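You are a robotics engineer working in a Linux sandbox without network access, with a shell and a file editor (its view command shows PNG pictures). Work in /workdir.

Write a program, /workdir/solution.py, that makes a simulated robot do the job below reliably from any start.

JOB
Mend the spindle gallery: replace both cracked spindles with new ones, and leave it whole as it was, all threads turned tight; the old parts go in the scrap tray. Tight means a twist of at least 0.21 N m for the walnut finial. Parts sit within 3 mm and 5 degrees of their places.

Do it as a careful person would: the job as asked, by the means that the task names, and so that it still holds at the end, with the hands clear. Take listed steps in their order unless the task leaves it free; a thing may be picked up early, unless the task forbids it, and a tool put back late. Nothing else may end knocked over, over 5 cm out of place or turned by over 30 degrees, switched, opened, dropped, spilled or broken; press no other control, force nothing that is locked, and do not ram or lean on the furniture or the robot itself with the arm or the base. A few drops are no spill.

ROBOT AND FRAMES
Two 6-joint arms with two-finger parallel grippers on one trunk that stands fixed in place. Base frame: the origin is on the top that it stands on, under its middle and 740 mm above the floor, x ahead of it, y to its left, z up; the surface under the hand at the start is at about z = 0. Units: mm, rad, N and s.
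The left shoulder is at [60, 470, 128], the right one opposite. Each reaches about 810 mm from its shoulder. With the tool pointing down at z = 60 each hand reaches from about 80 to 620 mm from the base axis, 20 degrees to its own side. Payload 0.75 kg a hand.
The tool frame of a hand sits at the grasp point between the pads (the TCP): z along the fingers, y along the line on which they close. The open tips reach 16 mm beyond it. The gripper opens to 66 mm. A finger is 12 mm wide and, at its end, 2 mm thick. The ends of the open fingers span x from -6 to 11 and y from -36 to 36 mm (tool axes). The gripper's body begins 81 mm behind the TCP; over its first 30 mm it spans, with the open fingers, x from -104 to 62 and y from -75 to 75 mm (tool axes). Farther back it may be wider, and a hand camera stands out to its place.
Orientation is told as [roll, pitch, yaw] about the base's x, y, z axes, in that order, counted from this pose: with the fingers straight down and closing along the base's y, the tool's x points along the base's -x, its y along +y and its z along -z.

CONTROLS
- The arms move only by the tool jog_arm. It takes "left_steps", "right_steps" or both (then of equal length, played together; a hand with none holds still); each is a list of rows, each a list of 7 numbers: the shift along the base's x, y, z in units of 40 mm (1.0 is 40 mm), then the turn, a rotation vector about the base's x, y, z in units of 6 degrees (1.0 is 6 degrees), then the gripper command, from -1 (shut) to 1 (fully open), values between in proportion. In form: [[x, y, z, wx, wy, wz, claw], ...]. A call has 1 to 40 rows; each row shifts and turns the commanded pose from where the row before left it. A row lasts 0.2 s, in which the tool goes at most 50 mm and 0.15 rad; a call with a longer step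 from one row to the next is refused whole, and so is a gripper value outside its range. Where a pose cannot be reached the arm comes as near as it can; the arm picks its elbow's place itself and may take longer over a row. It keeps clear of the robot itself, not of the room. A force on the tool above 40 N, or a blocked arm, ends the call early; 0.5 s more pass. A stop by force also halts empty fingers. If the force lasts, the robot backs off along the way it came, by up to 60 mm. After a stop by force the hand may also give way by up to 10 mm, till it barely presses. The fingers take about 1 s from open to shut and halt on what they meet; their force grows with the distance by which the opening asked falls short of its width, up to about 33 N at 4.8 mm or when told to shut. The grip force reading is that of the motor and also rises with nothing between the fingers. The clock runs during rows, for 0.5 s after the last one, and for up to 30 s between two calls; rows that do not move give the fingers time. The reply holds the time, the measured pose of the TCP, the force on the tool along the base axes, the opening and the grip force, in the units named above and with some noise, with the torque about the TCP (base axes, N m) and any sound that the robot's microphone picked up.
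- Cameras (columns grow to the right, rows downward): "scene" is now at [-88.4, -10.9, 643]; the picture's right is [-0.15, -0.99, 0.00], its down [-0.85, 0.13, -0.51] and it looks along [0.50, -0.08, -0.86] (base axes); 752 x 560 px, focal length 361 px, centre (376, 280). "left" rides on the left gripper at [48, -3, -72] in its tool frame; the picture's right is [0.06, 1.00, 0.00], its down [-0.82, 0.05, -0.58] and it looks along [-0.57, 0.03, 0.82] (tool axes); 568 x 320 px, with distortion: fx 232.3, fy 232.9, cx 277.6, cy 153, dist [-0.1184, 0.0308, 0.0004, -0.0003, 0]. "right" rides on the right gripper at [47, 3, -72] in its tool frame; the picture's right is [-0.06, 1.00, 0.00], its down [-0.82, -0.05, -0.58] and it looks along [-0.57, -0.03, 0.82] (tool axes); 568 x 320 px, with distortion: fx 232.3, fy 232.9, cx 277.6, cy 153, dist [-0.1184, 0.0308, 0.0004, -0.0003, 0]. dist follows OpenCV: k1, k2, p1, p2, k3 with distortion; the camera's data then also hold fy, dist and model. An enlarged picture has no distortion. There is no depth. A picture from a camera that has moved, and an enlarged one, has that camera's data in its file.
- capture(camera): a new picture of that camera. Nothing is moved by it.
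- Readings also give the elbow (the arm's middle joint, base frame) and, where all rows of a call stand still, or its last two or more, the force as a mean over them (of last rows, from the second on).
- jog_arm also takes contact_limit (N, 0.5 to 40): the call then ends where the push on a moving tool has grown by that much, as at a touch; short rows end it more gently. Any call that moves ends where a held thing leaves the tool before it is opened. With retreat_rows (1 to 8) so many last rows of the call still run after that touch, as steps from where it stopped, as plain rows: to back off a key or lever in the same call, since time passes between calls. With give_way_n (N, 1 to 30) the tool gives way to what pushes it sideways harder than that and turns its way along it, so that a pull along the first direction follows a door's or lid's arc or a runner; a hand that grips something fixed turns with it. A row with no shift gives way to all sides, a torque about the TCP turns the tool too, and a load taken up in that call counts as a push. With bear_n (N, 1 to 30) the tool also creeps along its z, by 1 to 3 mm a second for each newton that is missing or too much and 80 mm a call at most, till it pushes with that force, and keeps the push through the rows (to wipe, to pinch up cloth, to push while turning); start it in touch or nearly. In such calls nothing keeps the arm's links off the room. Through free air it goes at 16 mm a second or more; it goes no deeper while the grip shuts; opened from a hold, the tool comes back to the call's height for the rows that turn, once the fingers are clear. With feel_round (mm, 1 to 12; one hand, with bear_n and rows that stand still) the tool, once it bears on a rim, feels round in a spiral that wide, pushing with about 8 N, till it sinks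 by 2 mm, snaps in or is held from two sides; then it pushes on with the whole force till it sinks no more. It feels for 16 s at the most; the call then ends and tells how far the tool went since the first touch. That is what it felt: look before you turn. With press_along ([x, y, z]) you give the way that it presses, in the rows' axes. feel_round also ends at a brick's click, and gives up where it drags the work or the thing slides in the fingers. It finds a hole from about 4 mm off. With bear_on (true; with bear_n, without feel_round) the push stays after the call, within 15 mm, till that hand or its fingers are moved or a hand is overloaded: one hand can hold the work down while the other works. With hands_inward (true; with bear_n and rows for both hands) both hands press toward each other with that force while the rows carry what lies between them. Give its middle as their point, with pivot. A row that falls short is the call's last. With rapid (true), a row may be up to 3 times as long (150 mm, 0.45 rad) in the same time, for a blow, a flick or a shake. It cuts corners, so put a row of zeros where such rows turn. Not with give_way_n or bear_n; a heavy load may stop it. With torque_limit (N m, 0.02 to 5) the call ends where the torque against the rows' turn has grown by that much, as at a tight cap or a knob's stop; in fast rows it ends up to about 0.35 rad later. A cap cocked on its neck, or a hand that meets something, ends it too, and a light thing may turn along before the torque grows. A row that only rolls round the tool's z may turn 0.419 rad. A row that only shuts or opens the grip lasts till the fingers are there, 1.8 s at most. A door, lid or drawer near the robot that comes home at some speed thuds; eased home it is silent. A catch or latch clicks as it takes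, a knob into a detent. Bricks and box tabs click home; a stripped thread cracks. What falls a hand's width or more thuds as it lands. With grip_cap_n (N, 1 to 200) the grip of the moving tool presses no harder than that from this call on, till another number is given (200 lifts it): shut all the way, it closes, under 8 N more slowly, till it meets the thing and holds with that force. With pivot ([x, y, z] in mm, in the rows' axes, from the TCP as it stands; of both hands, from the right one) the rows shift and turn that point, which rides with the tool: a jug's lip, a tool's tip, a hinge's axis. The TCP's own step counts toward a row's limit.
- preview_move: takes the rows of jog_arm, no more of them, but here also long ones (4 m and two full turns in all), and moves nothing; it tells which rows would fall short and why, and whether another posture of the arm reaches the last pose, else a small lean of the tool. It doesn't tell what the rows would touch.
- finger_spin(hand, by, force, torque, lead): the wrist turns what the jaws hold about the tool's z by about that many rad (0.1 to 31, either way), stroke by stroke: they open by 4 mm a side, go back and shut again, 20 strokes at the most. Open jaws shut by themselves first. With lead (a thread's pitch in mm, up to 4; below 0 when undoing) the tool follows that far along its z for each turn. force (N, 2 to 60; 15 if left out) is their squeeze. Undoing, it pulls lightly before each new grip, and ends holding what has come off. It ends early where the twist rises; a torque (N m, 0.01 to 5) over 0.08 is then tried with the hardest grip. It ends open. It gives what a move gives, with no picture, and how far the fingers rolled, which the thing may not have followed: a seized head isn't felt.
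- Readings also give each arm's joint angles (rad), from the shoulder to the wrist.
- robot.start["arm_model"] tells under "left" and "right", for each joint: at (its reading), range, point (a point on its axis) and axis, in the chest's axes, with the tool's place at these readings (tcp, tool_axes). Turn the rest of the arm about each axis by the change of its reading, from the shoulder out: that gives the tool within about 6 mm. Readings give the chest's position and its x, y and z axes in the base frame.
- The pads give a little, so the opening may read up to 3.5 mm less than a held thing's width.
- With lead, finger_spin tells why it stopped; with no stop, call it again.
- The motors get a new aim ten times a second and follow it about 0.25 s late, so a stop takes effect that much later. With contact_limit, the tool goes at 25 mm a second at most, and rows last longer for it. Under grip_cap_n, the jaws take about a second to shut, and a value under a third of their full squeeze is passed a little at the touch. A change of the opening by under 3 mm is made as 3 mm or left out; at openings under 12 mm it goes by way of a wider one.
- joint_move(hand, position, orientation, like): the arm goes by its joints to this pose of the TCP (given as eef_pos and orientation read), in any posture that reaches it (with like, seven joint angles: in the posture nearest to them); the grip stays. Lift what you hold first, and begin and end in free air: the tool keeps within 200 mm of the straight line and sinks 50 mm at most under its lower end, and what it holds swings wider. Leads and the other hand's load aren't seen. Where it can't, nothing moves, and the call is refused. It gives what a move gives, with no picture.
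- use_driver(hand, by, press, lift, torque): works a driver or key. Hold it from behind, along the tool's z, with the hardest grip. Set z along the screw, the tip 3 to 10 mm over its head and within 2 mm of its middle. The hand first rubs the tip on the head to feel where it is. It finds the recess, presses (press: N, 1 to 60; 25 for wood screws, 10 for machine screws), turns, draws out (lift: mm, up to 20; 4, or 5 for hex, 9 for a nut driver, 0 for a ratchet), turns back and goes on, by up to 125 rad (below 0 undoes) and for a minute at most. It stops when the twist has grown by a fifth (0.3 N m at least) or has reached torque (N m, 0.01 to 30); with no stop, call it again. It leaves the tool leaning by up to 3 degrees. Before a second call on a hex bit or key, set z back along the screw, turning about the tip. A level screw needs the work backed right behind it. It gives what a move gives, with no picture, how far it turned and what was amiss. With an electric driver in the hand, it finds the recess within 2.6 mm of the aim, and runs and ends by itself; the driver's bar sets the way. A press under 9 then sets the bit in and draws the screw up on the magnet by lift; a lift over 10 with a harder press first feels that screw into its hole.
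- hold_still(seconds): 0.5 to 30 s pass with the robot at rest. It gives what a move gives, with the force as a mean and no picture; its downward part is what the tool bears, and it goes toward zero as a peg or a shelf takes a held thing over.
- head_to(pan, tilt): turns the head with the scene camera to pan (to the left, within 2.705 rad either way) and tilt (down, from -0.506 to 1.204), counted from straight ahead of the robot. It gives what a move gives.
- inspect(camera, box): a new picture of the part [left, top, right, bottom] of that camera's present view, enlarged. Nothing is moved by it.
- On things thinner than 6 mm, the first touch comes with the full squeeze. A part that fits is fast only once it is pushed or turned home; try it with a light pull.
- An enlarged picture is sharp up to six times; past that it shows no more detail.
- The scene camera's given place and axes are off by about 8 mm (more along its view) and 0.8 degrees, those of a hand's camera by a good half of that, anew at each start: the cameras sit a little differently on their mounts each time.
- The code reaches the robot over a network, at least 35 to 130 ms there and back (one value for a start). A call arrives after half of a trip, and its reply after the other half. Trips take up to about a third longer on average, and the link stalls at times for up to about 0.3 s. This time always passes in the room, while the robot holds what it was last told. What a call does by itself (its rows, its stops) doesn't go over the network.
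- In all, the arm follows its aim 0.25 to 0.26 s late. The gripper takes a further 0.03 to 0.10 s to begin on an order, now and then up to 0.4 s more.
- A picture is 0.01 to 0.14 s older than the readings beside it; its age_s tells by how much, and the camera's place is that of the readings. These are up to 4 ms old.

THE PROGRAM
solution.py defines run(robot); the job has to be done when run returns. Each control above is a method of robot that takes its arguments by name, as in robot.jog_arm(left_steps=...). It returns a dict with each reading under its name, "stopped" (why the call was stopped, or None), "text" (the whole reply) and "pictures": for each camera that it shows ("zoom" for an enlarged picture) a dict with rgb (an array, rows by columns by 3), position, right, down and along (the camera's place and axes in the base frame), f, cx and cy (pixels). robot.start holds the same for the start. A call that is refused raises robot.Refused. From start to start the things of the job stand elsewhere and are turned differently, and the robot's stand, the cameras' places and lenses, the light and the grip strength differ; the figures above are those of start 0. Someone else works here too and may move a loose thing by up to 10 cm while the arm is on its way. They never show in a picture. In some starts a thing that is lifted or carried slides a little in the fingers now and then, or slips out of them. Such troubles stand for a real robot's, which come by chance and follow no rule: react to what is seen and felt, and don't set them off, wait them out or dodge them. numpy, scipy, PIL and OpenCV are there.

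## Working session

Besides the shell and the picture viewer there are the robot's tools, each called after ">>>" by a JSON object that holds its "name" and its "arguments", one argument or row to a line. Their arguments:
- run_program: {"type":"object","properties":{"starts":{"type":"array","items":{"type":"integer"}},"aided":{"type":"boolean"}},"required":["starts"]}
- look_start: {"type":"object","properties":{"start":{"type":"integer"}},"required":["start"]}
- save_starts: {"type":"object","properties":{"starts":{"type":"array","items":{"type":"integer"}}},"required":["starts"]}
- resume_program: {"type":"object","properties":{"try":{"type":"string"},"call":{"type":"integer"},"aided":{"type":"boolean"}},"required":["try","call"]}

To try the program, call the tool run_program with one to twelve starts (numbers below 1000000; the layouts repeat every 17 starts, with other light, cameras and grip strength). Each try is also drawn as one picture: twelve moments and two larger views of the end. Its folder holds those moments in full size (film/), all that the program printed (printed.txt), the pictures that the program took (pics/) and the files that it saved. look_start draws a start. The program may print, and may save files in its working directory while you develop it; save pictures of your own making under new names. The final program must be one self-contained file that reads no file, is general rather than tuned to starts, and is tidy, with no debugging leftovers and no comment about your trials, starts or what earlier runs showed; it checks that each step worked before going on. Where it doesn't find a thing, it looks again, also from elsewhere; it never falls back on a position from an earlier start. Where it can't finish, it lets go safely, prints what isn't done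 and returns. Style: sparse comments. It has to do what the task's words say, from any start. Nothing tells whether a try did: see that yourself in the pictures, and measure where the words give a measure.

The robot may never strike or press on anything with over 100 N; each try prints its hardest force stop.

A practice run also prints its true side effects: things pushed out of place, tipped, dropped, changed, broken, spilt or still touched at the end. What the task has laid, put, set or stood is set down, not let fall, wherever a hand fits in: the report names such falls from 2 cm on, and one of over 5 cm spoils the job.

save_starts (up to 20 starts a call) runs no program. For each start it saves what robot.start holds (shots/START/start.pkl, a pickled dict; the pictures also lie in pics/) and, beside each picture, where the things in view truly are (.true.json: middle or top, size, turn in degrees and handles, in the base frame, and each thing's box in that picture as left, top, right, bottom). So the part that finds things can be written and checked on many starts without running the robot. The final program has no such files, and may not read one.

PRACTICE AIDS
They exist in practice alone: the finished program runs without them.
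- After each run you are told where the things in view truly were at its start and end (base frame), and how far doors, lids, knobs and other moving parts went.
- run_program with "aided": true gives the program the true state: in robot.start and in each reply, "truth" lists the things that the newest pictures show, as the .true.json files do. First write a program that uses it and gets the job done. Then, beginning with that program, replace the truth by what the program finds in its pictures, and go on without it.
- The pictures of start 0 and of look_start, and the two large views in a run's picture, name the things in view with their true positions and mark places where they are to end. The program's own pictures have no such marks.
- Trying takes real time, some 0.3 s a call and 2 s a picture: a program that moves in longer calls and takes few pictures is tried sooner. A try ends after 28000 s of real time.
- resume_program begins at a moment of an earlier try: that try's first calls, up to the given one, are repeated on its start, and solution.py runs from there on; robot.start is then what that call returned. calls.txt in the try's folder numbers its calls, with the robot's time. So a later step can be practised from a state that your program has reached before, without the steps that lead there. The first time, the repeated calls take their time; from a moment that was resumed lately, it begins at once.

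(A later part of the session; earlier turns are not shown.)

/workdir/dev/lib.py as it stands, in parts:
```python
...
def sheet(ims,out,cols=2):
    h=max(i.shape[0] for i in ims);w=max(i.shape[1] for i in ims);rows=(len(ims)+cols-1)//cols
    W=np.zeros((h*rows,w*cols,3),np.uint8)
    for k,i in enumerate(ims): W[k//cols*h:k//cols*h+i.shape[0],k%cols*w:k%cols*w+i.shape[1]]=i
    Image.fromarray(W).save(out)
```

```bash
cd /workdir; cat src/b_vision.py src/c_arm.py dev/lib.py dev/mk.py
```

```text
# ---------------------------------------------------------------- pictures

class Node:
    """A frame that may ride on another one and may carry shapes."""

    def __init__(self, name, T=None, shapes=(), parent=None):
        self.name, self.shapes, self.parent = name, list(shapes), parent
        self.T = np.eye(4) if T is None else T

    @property
    def world(self):
        return self.T if self.parent is None else self.parent.world @ self.T

    @property
    def at(self):
        return self.world[:3, 3].copy()

    def chain(self):
        return [self] + (self.parent.chain() if self.parent else [])

    def attach(self, parent, world=None):
        world = self.world if world is None else world
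        self.parent, self.T = parent, world if parent is None else inv(parent.world) @ world


def camera_pose(pic):
    axes = np.array([pic["right"], pic["down"], pic["along"]]).T
    return pose(pic["position"], Rotation.from_matrix(axes).as_matrix())


class View:
    """A picture, with the node of the camera that took it."""

    def __init__(self, pic, camera):
        self.camera, self.rgb = camera, np.asarray(pic["rgb"])
        self.f = np.array([pic["f"], pic.get("fy", pic["f"])])
        self.c = np.array([pic["cx"], pic["cy"]]) - 0.5
        self.dist = np.array(pic.get("dist", np.zeros(5)), float)
        self.size = np.array(self.rgb.shape[1::-1])
        r, g, b = cv2.split(cv2.GaussianBlur(self.rgb.astype(np.float32), (0, 0), 0.7))
        self.grey = (r + g + b) / 3
        self.planes = np.dstack([self.grey, 1.2 * (r - b), 1.5 * (r - g)])
        self.warm = (r - b) / (r + g + b + 24)
        self.red = (r - g) / (r + g + b + 24)
        self.blind = np.zeros(self.grey.shape, bool)
        self._relief = {}

    def pixel(self, Q):
        """Pixels of points given in the camera's axes."""
        xy = Q[..., :2] / np.maximum(Q[..., 2:], 1.0)
        if self.dist.any():
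            k1, k2, p1, p2, k3 = self.dist
            x, y = xy[..., 0], xy[..., 1]
            r2 = np.minimum(x * x + y * y, 4.0)
            k = 1 + r2 * (k1 + r2 * (k2 + r2 * k3))
            xy = np.stack([x * k + 2 * p1 * x * y + p2 * (r2 + 2 * x * x),
                           y * k + p1 * (r2 + 2 * y * y) + 2 * p2 * x * y], -1)
        return xy * self.f + self.c

    def project(self, P):
        return self.pixel(apply(inv(self.camera.world), P))

    def on_plane(self, uv, z):
        K = np.array([[self.f[0], 0, self.c[0]], [0, self.f[1], self.c[1]], [0, 0, 1]])
        xy = cv2.undistortPoints(np.array(uv, float).reshape(-1, 1, 2), K, self.dist)[:, 0]
        C = self.camera.world
        d = np.c_[xy, np.ones(len(xy))] @ C[:3, :3].T
        return C[:3, 3] + d * ((z - C[2, 3]) / d[:, 2:])

    def sees(self, uv, margin=2):
        ok = ((uv >= margin) & (uv <= self.size - 1 - margin)).all(-1)
        u, v = np.moveaxis(np.clip(uv, 0, self.size - 1).round().astype(int), -1, 0)
        return ok & ~self.blind[v, u]

    @staticmethod
    def read(img, uv):
        if uv.ndim == 2:
            return View.read(img, uv[:, None])[:, 0]
        uv = uv.astype(np.float32)
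        return cv2.remap(img, uv[..., 0], uv[..., 1], cv2.INTER_LINEAR, borderMode=cv2.BORDER_REPLICATE)

    def relief(self, blur):
        """Edge strength, 0 to 1, for eight edge directions, spread over blur pixels."""
        if blur not in self._relief:
            scale = 1 / (cv2.GaussianBlur(self.grey, (0, 0), 2) + 25)[..., None]
            gx, gy = (cv2.Sobel(self.planes, cv2.CV_32F, *o, scale=0.125) * scale for o in ((1, 0), (0, 1)))
            xx, xy, yy = (gx * gx).sum(2), (gx * gy).sum(2), (gy * gy).sum(2)
            size, angle = np.sqrt(xx + yy), 0.5 * np.arctan2(2 * xy, xx - yy)
            size = size ** 2 / (size ** 2 + 0.08 ** 2) * ~self.blind
            disc = cv2.getStructuringElement(cv2.MORPH_ELLIPSE, (2 * int(blur / 2) + 1,) * 2)
            self._relief[blur] = np.array([
                cv2.GaussianBlur(cv2.dilate((size * np.cos(angle - k * np.pi / 8) ** 12).astype(np.float32), disc),
                                 (0, 0), 0.6 * blur) for k in range(8)])
        return self._relief[blur]


def hidden(P, eye, things):
    out = np.zeros(len(P), bool)
    for thing in things:
        back = inv(thing.world)
        local, e = apply(back, P), apply(back, eye)
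        for shape in thing.shapes:
            out |= shape.hides(local, e)
    return out


class Outline:
    """The visible edge points of some things in one view."""

    def __init__(self, view, things, blockers=(), spacing=5.0):
        self.view, self.things = view, things
        eye = view.camera.at
        parts = [(np.zeros((0, 3)),) * 3 + (np.zeros(0, int),)]
        for k, thing in enumerate(things):
            e = apply(inv(thing.world), eye)
            for shape in thing.shapes:
                step = np.clip(spacing * np.linalg.norm(e - shape.c) / view.f[0], 1.0, 12)
                parts += [(P, D, N, np.full(len(P), k)) for P, D, N in shape.edges(e, step)]
        self.P, self.D, self.N, self.owner = (np.concatenate(a) for a in zip(*parts))
        W = self.placed(self.P)
        self.keep(view.sees(view.project(W)) & (apply(inv(view.camera.world), W)[:, 2] > 20))
        self.keep(~hidden(self.placed(self.P), eye, list(things) + [b for b in blockers if b not in things]))
        uv = view.project(self.placed(self.P))
        along = view.project(self.placed(self.P + 0.1 * self.D)) - uv
        self.normal = unit(along)[:, ::-1] * [1, -1]
        out = ((view.project(self.placed(self.P + 0.1 * self.N)) - uv) * self.normal).sum(1)
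        self.normal[out < 0] *= -1

    def keep(self, mask):
        self.P, self.D, self.N, self.owner = self.P[mask], self.D[mask], self.N[mask], self.owner[mask]

    def placed(self, P):
        W = np.zeros_like(P)
        for k, thing in enumerate(self.things):
            W[self.owner == k] = apply(thing.world, P[self.owner == k])
        return W

    def jacobian(self, free):
        """Change of each point's pixel place with the six small motions of each free node."""
        W = self.placed(self.P)
        uv = self.view.project(W)
        G = np.stack([(self.view.project(W + 0.01 * e) - uv) / 0.01 for e in np.eye(3)], -1)
        J = np.zeros((len(W), 2, 6 * len(free)))
        for i, node in enumerate(free):
            sign = np.array([node in t.chain() for t in self.things], float)[self.owner]
            sign = sign - (node in self.view.camera.chain())
            J[..., 6 * i:6 * i + 3] = G * sign[:, None, None]
            J[..., 6 * i + 3:6 * i + 6] = np.cross((W - node.at)[:, None], G) * sign[:, None, None]
        return uv, J

    def search(self, uv, reach):
        """Offset along the normal to the likeliest edge, and how clear that edge is."""
        if not len(uv):
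            return np.zeros(0), np.zeros(0)
        s = np.arange(-np.ceil(2 * reach + 3), np.ceil(2 * reach + 3) + 0.1, 0.5)
        line = uv[:, None] + s[:, None] * self.normal[:, None]
        side = self.normal[:, None, ::-1] * [1, -1]
        prof = sum(View.read(self.view.planes, line + k * side) for k in (-1.5, 0, 1.5)) / 3
        level = cv2.blur(np.ascontiguousarray(prof[..., 0]), (13, 1))[:, 1:-1] + 25
        raw = np.linalg.norm(prof[:, 2:] - prof[:, :-2], axis=2)
        g = raw / level * self.view.sees(line[:, 1:-1], 1)
        peak = (raw[:, 1:-1] > raw[:, :-2]) & (raw[:, 1:-1] >= raw[:, 2:])
        clear = g[:, 1:-1] ** 2 / (g[:, 1:-1] ** 2 + 0.06 ** 2) * peak
        k = (clear * np.exp(-0.5 * (s[2:-2] / (reach + 0.5)) ** 2)).argmax(1)
        n = np.arange(len(uv))
        a, b, c = raw[n, k], raw[n, k + 1], raw[n, k + 2]
        return s[k + 2] + 0.25 * np.clip((a - c) / np.minimum(a - 2 * b + c, -1e-6), -1, 1), clear[n, k]


def nudge(free, x):
    moved = [pose(n.at + d[:3], turn(d[3:]) @ n.world[:3, :3]) for n, d in zip(free, x.reshape(-1, 6))]
    local = [T if n.parent is None else inv(n.parent.world) @ T for n, T in zip(free, moved)]
    for n, T in zip(free, local):
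        n.T = T


def spread(shift, tilt=0.0, yaw=0.0, height=None):
    """Covariance of a node's pose: mm and degrees."""
    s = np.array([shift, shift, shift if height is None else height, tilt * DEG, tilt * DEG, yaw * DEG])
    return np.diag(s ** 2)


def flat(shift, yaw=0.0):
    return spread(shift, 0, yaw, 0)


class Fit:
    """Moves the free nodes, each within its covariance, till the things' edges lie on the pictures' edges."""

    def __init__(self, views, things, free, blockers=(), coarse=True):
        self.views, self.things, self.blockers, self.free = views, things, blockers, list(free)
        n = 6 * len(free)
        self.root = np.zeros((n, n))
        for i, cov in enumerate(free.values()):
            w, v = np.linalg.eigh(cov)
            self.root[6 * i:6 * i + 6, 6 * i:6 * i + 6] = v * np.sqrt(np.maximum(w, 0))
        self.z = np.zeros(n)
        if coarse:
            self.seek()
        self.refine()

    def outlines(self, spacing):
        return [Outline(v, self.things, self.blockers, spacing) for v in self.views]

    def step(self, dz):
        self.z = self.z + dz
        nudge(self.free, self.root @ dz)

    def seek(self):
        rng = np.random.default_rng(0)
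        cov = np.eye(len(self.z)) * 1.2
        for _ in range(7):
            lines = [(o,) + o.jacobian(self.free) for o in self.outlines(9.0) if len(o.P)]
            if not lines:
                return
            Z = rng.multivariate_normal(0 * self.z, cov, 700, method="eigh")
            score, count, widest = 0.0, 0, 0.0
            for o, uv, J in lines:
                moves = np.einsum("pij,sj->spi", J @ self.root, Z, optimize=True)
                width = np.sqrt(np.median(((moves * o.normal).sum(2) ** 2).mean(0)))
                widest = max(widest, width)
                maps = o.view.relief(2 ** int(np.clip(np.log2(0.4 * width + 1e-6) + 0.5, 0, 4)))
                k = np.round(np.arctan2(o.normal[:, 1], o.normal[:, 0]) * 8 / np.pi).astype(int) % 8
                q = uv + moves
                u, v = np.moveaxis(np.clip(q, 0, o.view.size - 1).round().astype(int), -1, 0)
                score, count = score + np.where(o.view.sees(q), maps[k, v, u], 0.15).sum(1), count + len(uv)
            if widest < 1.5:
                return
            best = Z[np.argsort(0.002 * ((Z + self.z) ** 2).sum(1) - score / count)[:35]]
            self.step(best[:12].mean(0))
            cov = 0.85 * np.cov(best.T) + 0.1 * cov

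    def refine(self):
        for reach in (4.0, 2.5, 1.5, 1.0):
            lines = self.outlines(5.0)
            for _ in range(2):
                rows = [(np.zeros((0, len(self.z))), np.zeros(0), np.zeros(0), np.zeros(0, int))]
                for o in lines:
                    uv, J = o.jacobian(self.free)
                    rows.append(((J * o.normal[..., None]).sum(1) @ self.root, *o.search(uv, reach), o.owner))
                A, r, clear, owner = (np.concatenate(a) for a in zip(*rows))
                dz = 0 * self.z
                for _ in range(4):
                    w = clear / (1 + ((r - A @ dz) / (0.6 * reach)) ** 2) ** 2 / 1.5 ** 2
                    H = (A.T * w) @ A + np.eye(len(dz))
                    dz = np.linalg.solve(H, (A.T * w) @ r - self.z)
                self.step(dz)
        self.cov = self.root @ np.linalg.inv(H) @ self.root.T
        self.hits = (np.abs(r - A @ dz) < 1.2) & (clear > 0.25)
        self.owner = owner

    def support(self, *things):
        """Number of the things' edge points that were found, and their share of those expected."""
        mine = np.isin(self.owner, [self.things.index(t) for t in things or self.things])
        return int(self.hits[mine].sum()), float(self.hits[mine].sum() / max(1, mine.sum()))

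    def covariance(self, node):
        i = 6 * self.free.index(node)
        return self.cov[i:i + 6, i:i + 6]


# ---------------------------------------------------------------- arms

JOINTS = [0, 1, 3, 4, 5, 6]
OPEN_WIDTH = 66.0
BACK_OFF = np.array([10, 8, 10, 14, 16, 16]) * 1e-3


class Arm:
    """One arm. Its poses are true ones: the readings, plus joint errors that the cameras measure.

    Each joint trails its command by centre +- band, according to the way it last moved; both are tracked.
    """

    def __init__(self, robot, side):
        self.robot, self.side = robot, side
        start = robot.start
        model, chest = start["arm_model"][side], np.array(start["chest position"], float)
        self.q0, self.limits = np.array(model["at"])[JOINTS], np.array(model["range"])[JOINTS]
        self.points, self.axes = np.array(model["point"])[JOINTS] + chest, unit(np.array(model["axis"])[JOINTS])
        self.tool0 = pose(model["tcp"] + chest, Rotation.from_matrix(np.array(model["tool_axes"]).T).as_matrix())
        self.shoulder = self.points[1]
        self.error = np.zeros(6)
        self.error_cov = np.diag((np.array([1.2, 1.5, 2.0, 2.5, 2.5, 2.5]) * DEG) ** 2)
        self.doubt = np.full(6, 0.005 ** 2)
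        self.way = np.zeros(6)
        self.claw = 1.0
        self.hand = Node(side + " hand")
        self.q = self.q0
        self.take(start)
        self.resync()
        self.lens = inv(self.read) @ camera_pose(start["pictures"][side])
        self.camera = Node(side + " camera", self.lens.copy(), parent=self.hand)

    def forward(self, q, jacobian=False):
        T, axes, points = np.eye(4), [], []
        for a, p, d in zip(self.axes, self.points, q - self.q0):
            axes.append(T[:3, :3] @ a)
            points.append(apply(T, p))
            R = turn(a * d)
            T = T @ pose(p - R @ p, R)
        T = T @ self.tool0
        if jacobian:
            return T, np.vstack([np.cross(axes, T[:3, 3] - points).T, np.transpose(axes)])
        return T

    def inverse(self, T, q=None):
        if q is None:
            d = T[:3, 3] - 200 * T[:3, 2] - self.shoulder
            q = np.array([wrap(np.arctan2(d[1], d[0])) * self.axes[0, 2], 0.3, 1.3, 0, 1.6, 0])
            q[5] = self.q0[5] + (self.forward(q, True)[1][3:, 5] @ rotvec(T[:3, :3] @ self.forward(q)[:3, :3].T))
            q[5] -= self.q0[5]
        for _ in range(40):
            F, J = self.forward(q, True)
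            e = np.r_[T[:3, 3] - F[:3, 3], 200 * rotvec(T[:3, :3] @ F[:3, :3].T)]
            if np.abs(e).max() < 0.005:
                break
            J[3:] *= 200
            d = np.linalg.solve(J.T @ J + 4 * np.eye(6), J.T @ e)
            q = q + d * min(1, 0.4 / np.abs(d).max())
        return q

    def margin(self, T):
        """How far the nearest joint is from its limit at this pose; negative if out of reach."""
        q = self.inverse(T)
        if np.linalg.norm(self.forward(q)[:3, 3] - T[:3, 3]) > 1:
            return -1.0
        q = q - self.error
        return min((q - self.limits[:, 0]).min(), (self.limits[:, 1] - q).min(), q[2] - 0.25)

    def take(self, reply):
        s = self.side
        R = Rotation.from_euler("xyz", reply[s + "_orientation"]).as_matrix() @ np.diag([-1.0, 1, -1])
        self.read = pose(reply[s + "_eef_pos"], R)
        q = self.inverse(self.read, np.array(reply[s + "_joint angles"])[JOINTS])
        moved = np.abs(q - self.q)
        self.error_cov = self.error_cov + np.diag(0.02 ** 2 * (moved + moved[1:3].sum()) + 0.002 ** 2)
        self.q, self.width = q, reply[s + "_width"]
        self.force = np.array(reply.get(s + "_mean force", reply[s + "_force"]))
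        self.hand.T = self.forward(self.q + self.error)

    def uncertainty(self):
        J = self.forward(self.q + self.error, True)[1]
        return J @ self.error_cov @ J.T

    def learn(self, cov):
        """Adopt the hand's pose as a fit has left it."""
        self.error = self.inverse(self.hand.T, self.q + self.error) - self.q
        back = np.linalg.inv(self.forward(self.q + self.error, True)[1])
        self.error_cov = back @ cov @ back.T

    def lag(self, q):
        """Each joint's sag under gravity and its friction band, in rad."""
        T, J = self.forward(q, True)
        hand = np.cross(J[3:].T, 200 * T[:3, 2])[:, 2] / 100
        wrist = J[2] / 100 - hand
        sag = np.array([0, 6.2, 2, 0, 0, 0]) * wrist + np.array([0, -1, 2.7, 2, 1.6, 0]) * hand
        band = np.array([2.5, 5.3 + 3.4 * abs(wrist[1] + 0.35 * hand[1]), 4.5, 2.2, 4.3, 2.2])
        return sag * 1e-3, band * 1e-3

    def resync(self, measured=False):
        """After a call that moved the command by itself."""
        self.way[:] = 0
        sag, band = self.lag(self.q)
        self.command = self.read if measured else self.forward(self.q + sag)
        self.doubt = self.doubt + band ** 2

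    def rows_to(self, T):
        d, w = T[:3, 3] - self.command[:3, 3], rotvec(T[:3, :3] @ self.command[:3, :3].T)
        n = int(max(1, np.ceil(np.linalg.norm(d) / 48), np.ceil(np.linalg.norm(w) / 0.145)))
        self.command = T
        return [[*(d / n / 40), *(w / n / (6 * DEG)), self.claw]] * n

    def jog(self, rows, **options):
        for i in range(0, len(rows), 40):
            reply = self.robot.jog_arm(**{self.side + "_steps": rows[i:i + 40]}, **options)
            self.take(reply)
            if reply["stopped"]:
                self.resync("now the measured one" in reply["stopped"])
                break
        self.reply = reply
        return reply["stopped"]

    def play(self, path, free=True, **options):
        """Run through these joint readings, leading each joint by its lag."""
        rows, last, travel, before = [], self.q.copy(), np.zeros(6), self.q
        for q in path:
            going = np.abs(q - last) > 0.0015
            way = np.where(going, np.sign(q - last), self.way)
            travel = np.where(way == self.way, travel, 0) + np.abs(q - last) * going
            self.way, last = way, np.where(going, q, last)
            sag, band = self.lag(q)
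            aim = q + sag + self.way * band
            rows += self.rows_to(self.forward(aim))
        stopped = self.jog(rows + [[0] * 6 + [self.claw]] * 2, **options)
        self.doubt = self.doubt + 0.001 ** 2 + 0.006 ** 2 * np.abs(self.q - before).sum()
        if free and not stopped:
            gain = self.doubt / (self.doubt + 0.0012 ** 2) * (travel > 0.005)
            self.command = self.forward(aim + gain * (self.q - path[-1]))
            self.doubt = self.doubt * (1 - gain)
        return stopped

    def line(self, A, B, q, step, last_step=3.0):
        """Joint readings along a straight line, slowing down at its end."""
        d = B[:3, 3] - A[:3, 3]
        w = rotvec(B[:3, :3] @ A[:3, :3].T)
        length = max(np.linalg.norm(d), 300 * np.linalg.norm(w), 1e-6)
        left, size = [0.0], min(step, last_step)
        while left[-1] + 1.3 * size < length:
            left.append(left[-1] + size)
            size = min(step, size * 1.7)
        path = []
        for s in 1 - np.array(left[::-1]) / length:
            q = self.inverse(pose(A[:3, 3] + s * d, turn(s * w) @ A[:3, :3]), q + self.error) - self.error
            path.append(q)
        return path

    def move(self, *goals, step=30.0, free=True, **options):
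        path, A = [self.q], self.hand.T
        for B in goals:
            path += self.line(A, B, path[-1], step, 3.0 if B is goals[-1] else step / 2)
            A = B
        return self.play(path[1:], free, **options)

    def swing(self, T):
        """Straight in joint space for the wrist's roll, so that it never winds the wrong way round."""
        goal = self.inverse(T) - self.error
        goal[5] = wrap(goal[5])
        A = self.hand.T
        n = int(max(2, np.ceil(np.abs(goal - self.q).max() / 0.09), np.linalg.norm(T[:3, 3] - A[:3, 3]) / 30))
        s = np.r_[np.arange(1, n) / n, 1 - 0.45 / n, 1 - 0.15 / n, 1]
        path = []
        for k in s:
            q = self.q + k * (goal - self.q)
            F = self.forward(q + self.error)
            F[:3, 3] = A[:3, 3] + k * (T[:3, 3] - A[:3, 3])
            path.append(self.inverse(F, q + self.error) - self.error)
        return self.play(path)

    def approach(self, T, depth=0.0, rise=8.0, **options):
        """Come down on T with every joint sliding, and go on by depth. This repeats to a fraction of a millimetre."""
        top = shifted(T, UP * rise)
        q_top = self.inverse(top, self.q + self.error) - self.error
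        path = self.line(top, shifted(T, -UP * depth), q_top, 3.0, 2.0)
        way = np.where(path[-1] - q_top < -0.003, -1, 1)
        way[[0, 3, 5]] = 1
        lead = [q_top - way * BACK_OFF * k for k in (1, 1, 0.6, 0.25, 0)]
        return self.play(lead + path, free=depth == 0, **options)

    def grip(self, width, rows=1, **options):
        """Ask for this opening; 0 shuts."""
        self.claw = float(np.clip(2 * width / OPEN_WIDTH - 1, -1, 1))
        self.jog([[0] * 6 + [self.claw]] * (rows + 1), **options)
        return self.width
import sys,glob,json,pickle,time
import numpy as np
from PIL import Image
np.set_printoptions(precision=2,suppress=True,linewidth=200)
def source():
    order=['a_geom','a2_parts','b_vision','c_arm','d_find','e_job']
    import os
    return ''.join(open(f'/workdir/src/{n}.py').read() for n in order if os.path.exists(f'/workdir/src/{n}.py'))
open('/tmp/core.py','w').write(source()); sys.path.insert(0,'/tmp')
from core import *
def loadpic(f):
    p=json.load(open(f.replace('.png','.json'))); p['rgb']=np.array(Image.open(f).convert('RGB')); return p
def draw(view,things,blockers=(),scale=2,gain=1.0,spacing=4,hits=True):
    im=np.clip(255*(view.rgb/255.)**(1/gain),0,255).astype(np.uint8)
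    im=cv2.resize(im,None,fx=scale,fy=scale,interpolation=cv2.INTER_CUBIC)
    o=Outline(view,things,blockers,spacing); uv=view.project(o.placed(o.P)); r,c=o.search(uv,1.0)
    for p,a,b in zip(uv,r,c):
        cv2.circle(im,tuple((((p+.5)*scale-.5)*16).round().astype(int)),int(10*max(1,scale/1.5)),(0,255,0) if abs(a)<1.2 and b>.25 else (0,120,255),-1,cv2.LINE_AA,4)
    return im
def sheet(ims,out,cols=2):
    h=max(i.shape[0] for i in ims);w=max(i.shape[1] for i in ims);rows=(len(ims)+cols-1)//cols
    W=np.zeros((h*rows,w*cols,3),np.uint8)
    for k,i in enumerate(ims): W[k//cols*h:k//cols*h+i.shape[0],k%cols*w:k%cols*w+i.shape[1]]=i
    Image.fromarray(W).save(out)
import sys
sys.path.insert(0,'/workdir/dev')
from lib import source
open('/workdir/solution.py','w').write(source()+(open(sys.argv[1]).read() if len(sys.argv)>1 else ''))
```

View /workdir/start0/pics/000_scene.png

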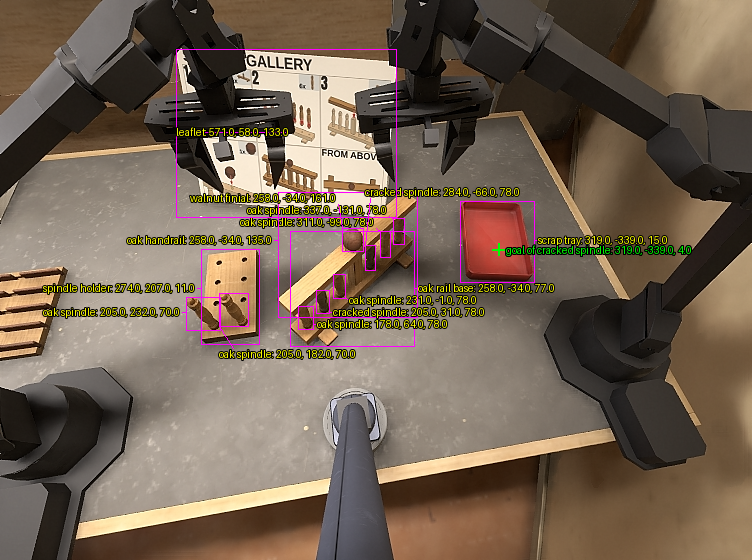

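```bash
cd /workdir; cat shots/0/pics/000_scene.true.json | head -c 3500; echo; cat dev/x2.py; ls runs/008_start0 runs/008_start0/pics | head -80
```

```text
{"time_s": 0.0, "things": [{"name": "oak rail base", "centre": [258.0, -34.0, 77.0], "size": [300.0, 96.0, 154.0], "yaw": -51.0, "tilt": 0, "foot_top_z": [0.0, 154.0], "box": [290, 231, 414, 346]}, {"name": "oak spindle", "centre": [178.0, 64.0, 78.0], "size": [19.0, 19.0, 116.0], "yaw": -51.0, "tilt": 0, "foot_top_z": [20.0, 136.0], "box": [298, 306, 313, 329]}, {"name": "oak spindle", "centre": [205.0, 232.0, 70.0], "size": [19.0, 19.0, 116.0], "yaw": -90.0, "tilt": 0, "foot_top_z": [12.0, 128.0], "box": [186, 297, 220, 330]}, {"name": "oak spindle", "centre": [231.0, -1.0, 78.0], "size": [19.0, 19.0, 116.0], "yaw": -51.0, "tilt": 0, "foot_top_z": [20.0, 136.0], "box": [333, 274, 345, 298]}, {"name": "oak spindle", "centre": [205.0, 182.0, 70.0], "size": [19.0, 19.0, 116.0], "yaw": -90.0, "tilt": 0, "foot_top_z": [12.0, 128.0], "box": [219, 293, 248, 326]}, {"name": "oak spindle", "centre": [311.0, -99.0, 78.0], "size": [19.0, 19.0, 116.0], "yaw": -51.0, "tilt": 0, "foot_top_z": [20.0, 136.0], "box": [380, 231, 390, 257]}, {"name": "oak spindle", "centre": [337.0, -131.0, 78.0], "size": [19.0, 19.0, 116.0], "yaw": -51.0, "tilt": 0, "foot_top_z": [20.0, 136.0], "box": [393, 218, 404, 244]}, {"name": "oak handrail", "centre": [258.0, -34.0, 135.0], "size": [300.0, 32.0, 18.0], "yaw": -51.0, "tilt": 0, "foot_top_z": [126.0, 144.0], "box": [278, 192, 417, 317]}, {"name": "walnut finial", "centre": [258.0, -34.0, 161.0], "size": [33.0, 33.0, 34.0], "yaw": -51.0, "tilt": 0, "foot_top_z": [144.0, 177.0], "box": [342, 228, 363, 251]}, {"name": "cracked spindle", "centre": [205.0, 31.0, 78.0], "size": [19.0, 19.0, 116.0],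 "yaw": -51.0, "tilt": 0, "foot_top_z": [20.0, 136.0], "box": [316, 290, 329, 313]}, {"name": "cracked spindle", "centre": [284.0, -66.0, 78.0], "size": [19.0, 19.0, 116.0], "yaw": -51.0, "tilt": 0, "foot_top_z": [20.0, 136.0], "box": [365, 245, 375, 270]}, {"name": "scrap tray", "top": [319.0, -339.0, 4.0], "size": [120.0, 180.0], "yaw": -102.0}, {"name": "spindle holder", "centre": [274.0, 207.0, 11.0], "size": [96.0, 184.0, 22.0], "yaw": -90.0, "tilt": 0, "foot_top_z": [0.0, 22.0], "box": [201, 249, 259, 344]}, {"name": "leaflet", "centre": [571.0, 58.0, 133.0], "size": [420.0, 193.0, 265.0], "yaw": -106.0, "tilt": 0, "foot_top_z": [0.0, 265.0], "box": [176, 49, 396, 217]}, {"name": "scrap tray", "centre": [319.0, -339.0, 15.0], "size": [130.0, 190.0, 30.0], "yaw": -102.0, "tilt": 0, "foot_top_z": [0.0, 30.0], "box": [460, 201, 534, 282]}]}

def run(robot):
    import pickle
    R=Arm(robot,'right'); log=[]
    R.command=tool_pose([300,-470,330],0)
    rng=np.random.default_rng(1)
    amp=np.array([20,55,30,22,30,22])*1e-3
    for i in range(45):
        while True:
            r=rng.uniform(200,680); az=rng.uniform(-0.1,0.1); z=rng.uniform(110,300); lean=rng.uniform(-25,60)*DEG
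            T=tool_pose(np.array([60,-470,z])+r*heading(az),az+rng.uniform(-0.8,0.8),lean)
            if R.margin(T)>0.15 and r<520+200*np.sin(max(lean,0)): break
        q=R.inverse(T)
        for s in (1,-1):
            rows=[]
            for k in (1,1,1,1,0.7,0.5,0.35,0.2,0.1,0.05,0,0,0):
                rows+=R.rows_to(R.forward(q-s*amp*k))
            R.jog(rows); log.append((q,s,R.q.copy(),R.reply['stopped']))
    pickle.dump((robot.start,log),open('log.pkl','wb'))
runs/008_start0:
calls.txt
film
film.png
log.pkl
pics
printed.txt
solution.py

runs/008_start0/pics:
000_left.json
000_left.png
000_right.json
000_right.png
000_scene.json
000_scene.png
010_zoom.json
010_zoom.png
011_zoom.json
011_zoom.png
012_zoom.json
012_zoom.png
015_zoom.json
015_zoom.png
016_right.json
016_right.png
017_zoom.json
017_zoom.png
021_zoom.json
021_zoom.png
022_right.json
022_right.png
023_zoom.json
023_zoom.png
026_zoom.json
026_zoom.png
027_right.json
027_right.png
028_zoom.json
028_zoom.png
032_zoom.json
032_zoom.png
033_right.json
033_right.png
034_zoom.json
034_zoom.png
037_zoom.json
037_zoom.png
038_right.json
038_right.png
039_zoom.json
039_zoom.png
046_right.json
046_right.png
050_right.json
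050_right.png
054_right.json
054_right.png
058_right.json
058_right.png
062_right.json
062_right.png
066_right.json
066_right.png
070_right.json
070_right.png
074_right.json
074_right.png
078_right.json
078_right.png
082_right.json
082_right.png
083_zoom.json
083_zoom.png
090_left.json
090_left.png
094_left.json
094_left.png
097_left.json
097_left.png
```

```bash
cd /workdir/dev; sed -n '/^def run/,$p' ../runs/008_start0/solution.py; cat > /tmp/l.py <<'E'
import sys; sys.path.insert(0,'/workdir/dev')
from lib import *
start,log=pickle.load(open('/workdir/runs/008_start0/log.pkl','rb'))
for i,l in enumerate(log): print(i,l['tag'],l['cam'],l['pic']['rgb'].shape,np.round(l['pic']['f']),None if l.get('read') is None else np.round(l['read'][:3,3]),l.get('width'))
print(pickle.load(open('/tmp/mount0.pkl','rb')))
E
python3 /tmp/l.py
```

```text
def run(robot):
    import pickle
    np.set_printoptions(precision=1,suppress=True,linewidth=200)
    L,R=Arm(robot,'left'),Arm(robot,'right'); log=[]
    def pic(a,tag,box=None):
        c=a.side if a else 'scene'
        r=robot.capture(camera=c) if box is None else robot.inspect(camera=c,box=box)
        log.append(dict(tag=tag,cam=c,pic=list(r['pictures'].values())[0],q=a and a.q,read=a and a.read,width=a and a.width,way=a and a.way.copy(),truth=r.get('truth')))
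    def go(a,T,n=2):
        a.swing(T); print(a.side,'swing',a.hand.at-T[:3,3],rotvec(a.hand.T[:3,:3]@T[:3,:3].T)*1e3,a.reply['stopped'])
        for i in range(n):
            a.approach(T); print('   appr',a.hand.at-T[:3,3],rotvec(a.hand.T[:3,:3]@T[:3,:3].T)*1e3,a.lag.T.ravel()*1e3)
    go(R,tool_pose([300,-350,300],0.5)); go(L,tool_pose([250,350,300],-0.5))
    pic(None,'scene',[250,170,450,350]); pic(None,'scene',[160,230,290,350]);pic(None,'scene',[430,190,560,290])
    for w in (66,50,33,19,0):
        R.grip(w,2); L.grip(w,2); print(w,R.width,L.width)
        for a in (R,L):
            pic(a,'finger',[170,40,390,164])
            if a is R: pic(a,'fingerfull')
    R.grip(66);L.grip(66)
    c=np.array([258,-34,0.]); u=heading(-51*DEG)
    for p,y,l in ((c+u*60+UP*260,129,0),(c+UP*260,129,0),(c+UP*260,39,0),(c+[0,-60,260],80,0),(c+[0,-60,260],80,20),(c+[0,-60,260],80,-15),(c+[80,-130,240],120,0),(c+[-80,-130,240],60,0),(c+[-80,-130,130],60,20)):
        go(R,tool_pose(p,y*DEG,l*DEG),1); pic(R,'view')
    go(R,tool_pose(c+[-60,-90,185],60*DEG,50*DEG),1); pic(R,'view'); pic(R,'finial',[200,70,370,166])
    R.move(tool_pose(c+[-60,-150,260],60*DEG,20*DEG))
    go(R,tool_pose([300,-350,300],0.5),0)
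    for p,y,l in (([205,230,240],-60,0),([205,230,240],-90,0),([260,230,240],-90,0),([250,100,260],-60,0),([258,-20,260],-51,0),([258,-20,260],-141,0),([250,100,260],-90,15),([200,250,240],-60,20)):
        go(L,tool_pose(p,y*DEG,l*DEG),1); pic(L,'view')
    go(L,tool_pose([300,300,220],-120*DEG,10*DEG),0)
    go(L,tool_pose([290,300,130],-130*DEG,40*DEG),1); pic(L,'view'); pic(L,'spindle',[130,50,430,220]); pic(L,'spindle',[190,60,380,167])
    pickle.dump((robot.start,log),open('log.pkl','wb'))
0 scene scene (560, 752, 3) 1124.0 None None
1 scene scene (560, 752, 3) 1687.0 None None
2 scene scene (560, 752, 3) 2024.0 None None
3 finger right (319, 568, 3) 568.0 [ 298. -349.  301.] 66.0
4 fingerfull right (320, 568, 3) 232.0 [ 298. -349.  301.] 66.0
5 finger left (319, 568, 3) 568.0 [250. 350. 300.] 66.0
6 finger right (319, 568, 3) 568.0 [ 297. -349.  301.] 50.1
7 fingerfull right (320, 568, 3) 232.0 [ 297. -349.  301.] 50.1
8 finger left (319, 568, 3) 568.0 [249. 349. 300.] 50.1
9 finger right (319, 568, 3) 568.0 [ 298. -350.  301.] 33.0
10 fingerfull right (320, 568, 3) 232.0 [ 298. -350.  301.] 33.0
11 finger left (319, 568, 3) 568.0 [249. 350. 300.] 33.0
12 finger right (319, 568, 3) 568.0 [ 298. -349.  301.] 18.9
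13 fingerfull right (320, 568, 3) 232.0 [ 298. -349.  301.] 18.9
14 finger left (319, 568, 3) 568.0 [249. 350. 300.] 18.9
15 finger right (319, 568, 3) 568.0 [ 297. -349.  301.] 0.0
16 fingerfull right (320, 568, 3) 232.0 [ 297. -349.  301.] 0.0
17 finger left (319, 568, 3) 568.0 [249. 350. 300.] 0.0
18 view right (320, 568, 3) 232.0 [296. -78. 254.] 65.4
19 view right (320, 568, 3) 232.0 [257. -34. 260.] 65.4
20 view right (320, 568, 3) 232.0 [257. -33. 261.] 65.4
21 view right (320, 568, 3) 232.0 [258. -93. 259.] 65.4
22 view right (320, 568, 3) 232.0 [258. -94. 258.] 65.4
23 view right (320, 568, 3) 232.0 [258. -92. 260.] 65.4
24 view right (320, 568, 3) 232.0 [ 338. -165.  240.] 65.4
25 view right (320, 568, 3) 232.0 [ 178. -163.  235.] 65.4
26 view right (320, 568, 3) 232.0 [ 178. -164.  130.] 65.4
27 view right (320, 568, 3) 232.0 [ 197. -123.  183.] 65.4
28 finial right (319, 568, 3) 749.0 [ 197. -123.  183.] 65.4
29 view left (320, 568, 3) 232.0 [203. 230. 237.] 66.0
30 view left (320, 568, 3) 232.0 [203. 229. 238.] 66.0
31 view left (320, 568, 3) 232.0 [259. 229. 240.] 66.0
32 view left (320, 568, 3) 232.0 [251.  98. 256.] 66.0
33 view left (320, 568, 3) 232.0 [250.  -2. 240.] 66.0
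34 view left (320, 568, 3) 232.0 [250.   7. 252.] 66.0
35 view left (320, 568, 3) 232.0 [248. 101. 262.] 66.0
36 view left (320, 568, 3) 232.0 [197. 250. 240.] 66.0
37 view left (320, 568, 3) 232.0 [294. 305. 128.] 66.0
38 spindle left (319, 568, 3) 408.0 [294. 305. 128.] 66.0
39 spindle left (319, 568, 3) 667.0 [294. 305. 128.] 66.0
{'right': array([[ -0.07,  -0.81,  -0.58,  42.53],
       [  1.  ,  -0.06,  -0.04,   0.14],
       [ -0.  ,  -0.58,   0.81, -66.27],
       [  0.  ,   0.  ,   0.  ,   1.  ]]), 'left': array([[  0.06,  -0.82,  -0.57,  53.38],
       [  1.  ,   0.05,   0.03,  -1.02],
       [  0.  ,  -0.57,   0.82, -71.98],
       [  0.  ,   0.  ,   0.  ,   1.  ]])}
```

```bash
cd /workdir/dev; cat > /tmp/l.py <<'E'
import sys; sys.path.insert(0,'/workdir/dev')
from lib import *
start,log=pickle.load(open('/workdir/runs/008_start0/log.pkl','rb'))
ims=[cv2.resize(log[i]['pic']['rgb'],None,fx=1.5,fy=1.5,interpolation=cv2.INTER_CUBIC) for i in (27,28,37,38,39,26)]
sheet(ims,'/tmp/a.png',2)
ims=[log[i]['pic']['rgb'] for i in (18,19,20,21,22,23,24,25,29,31,33,34)]
sheet(ims,'/tmp/b.png',3)
E
python3 /tmp/l.py
```

```text
(no output)
```

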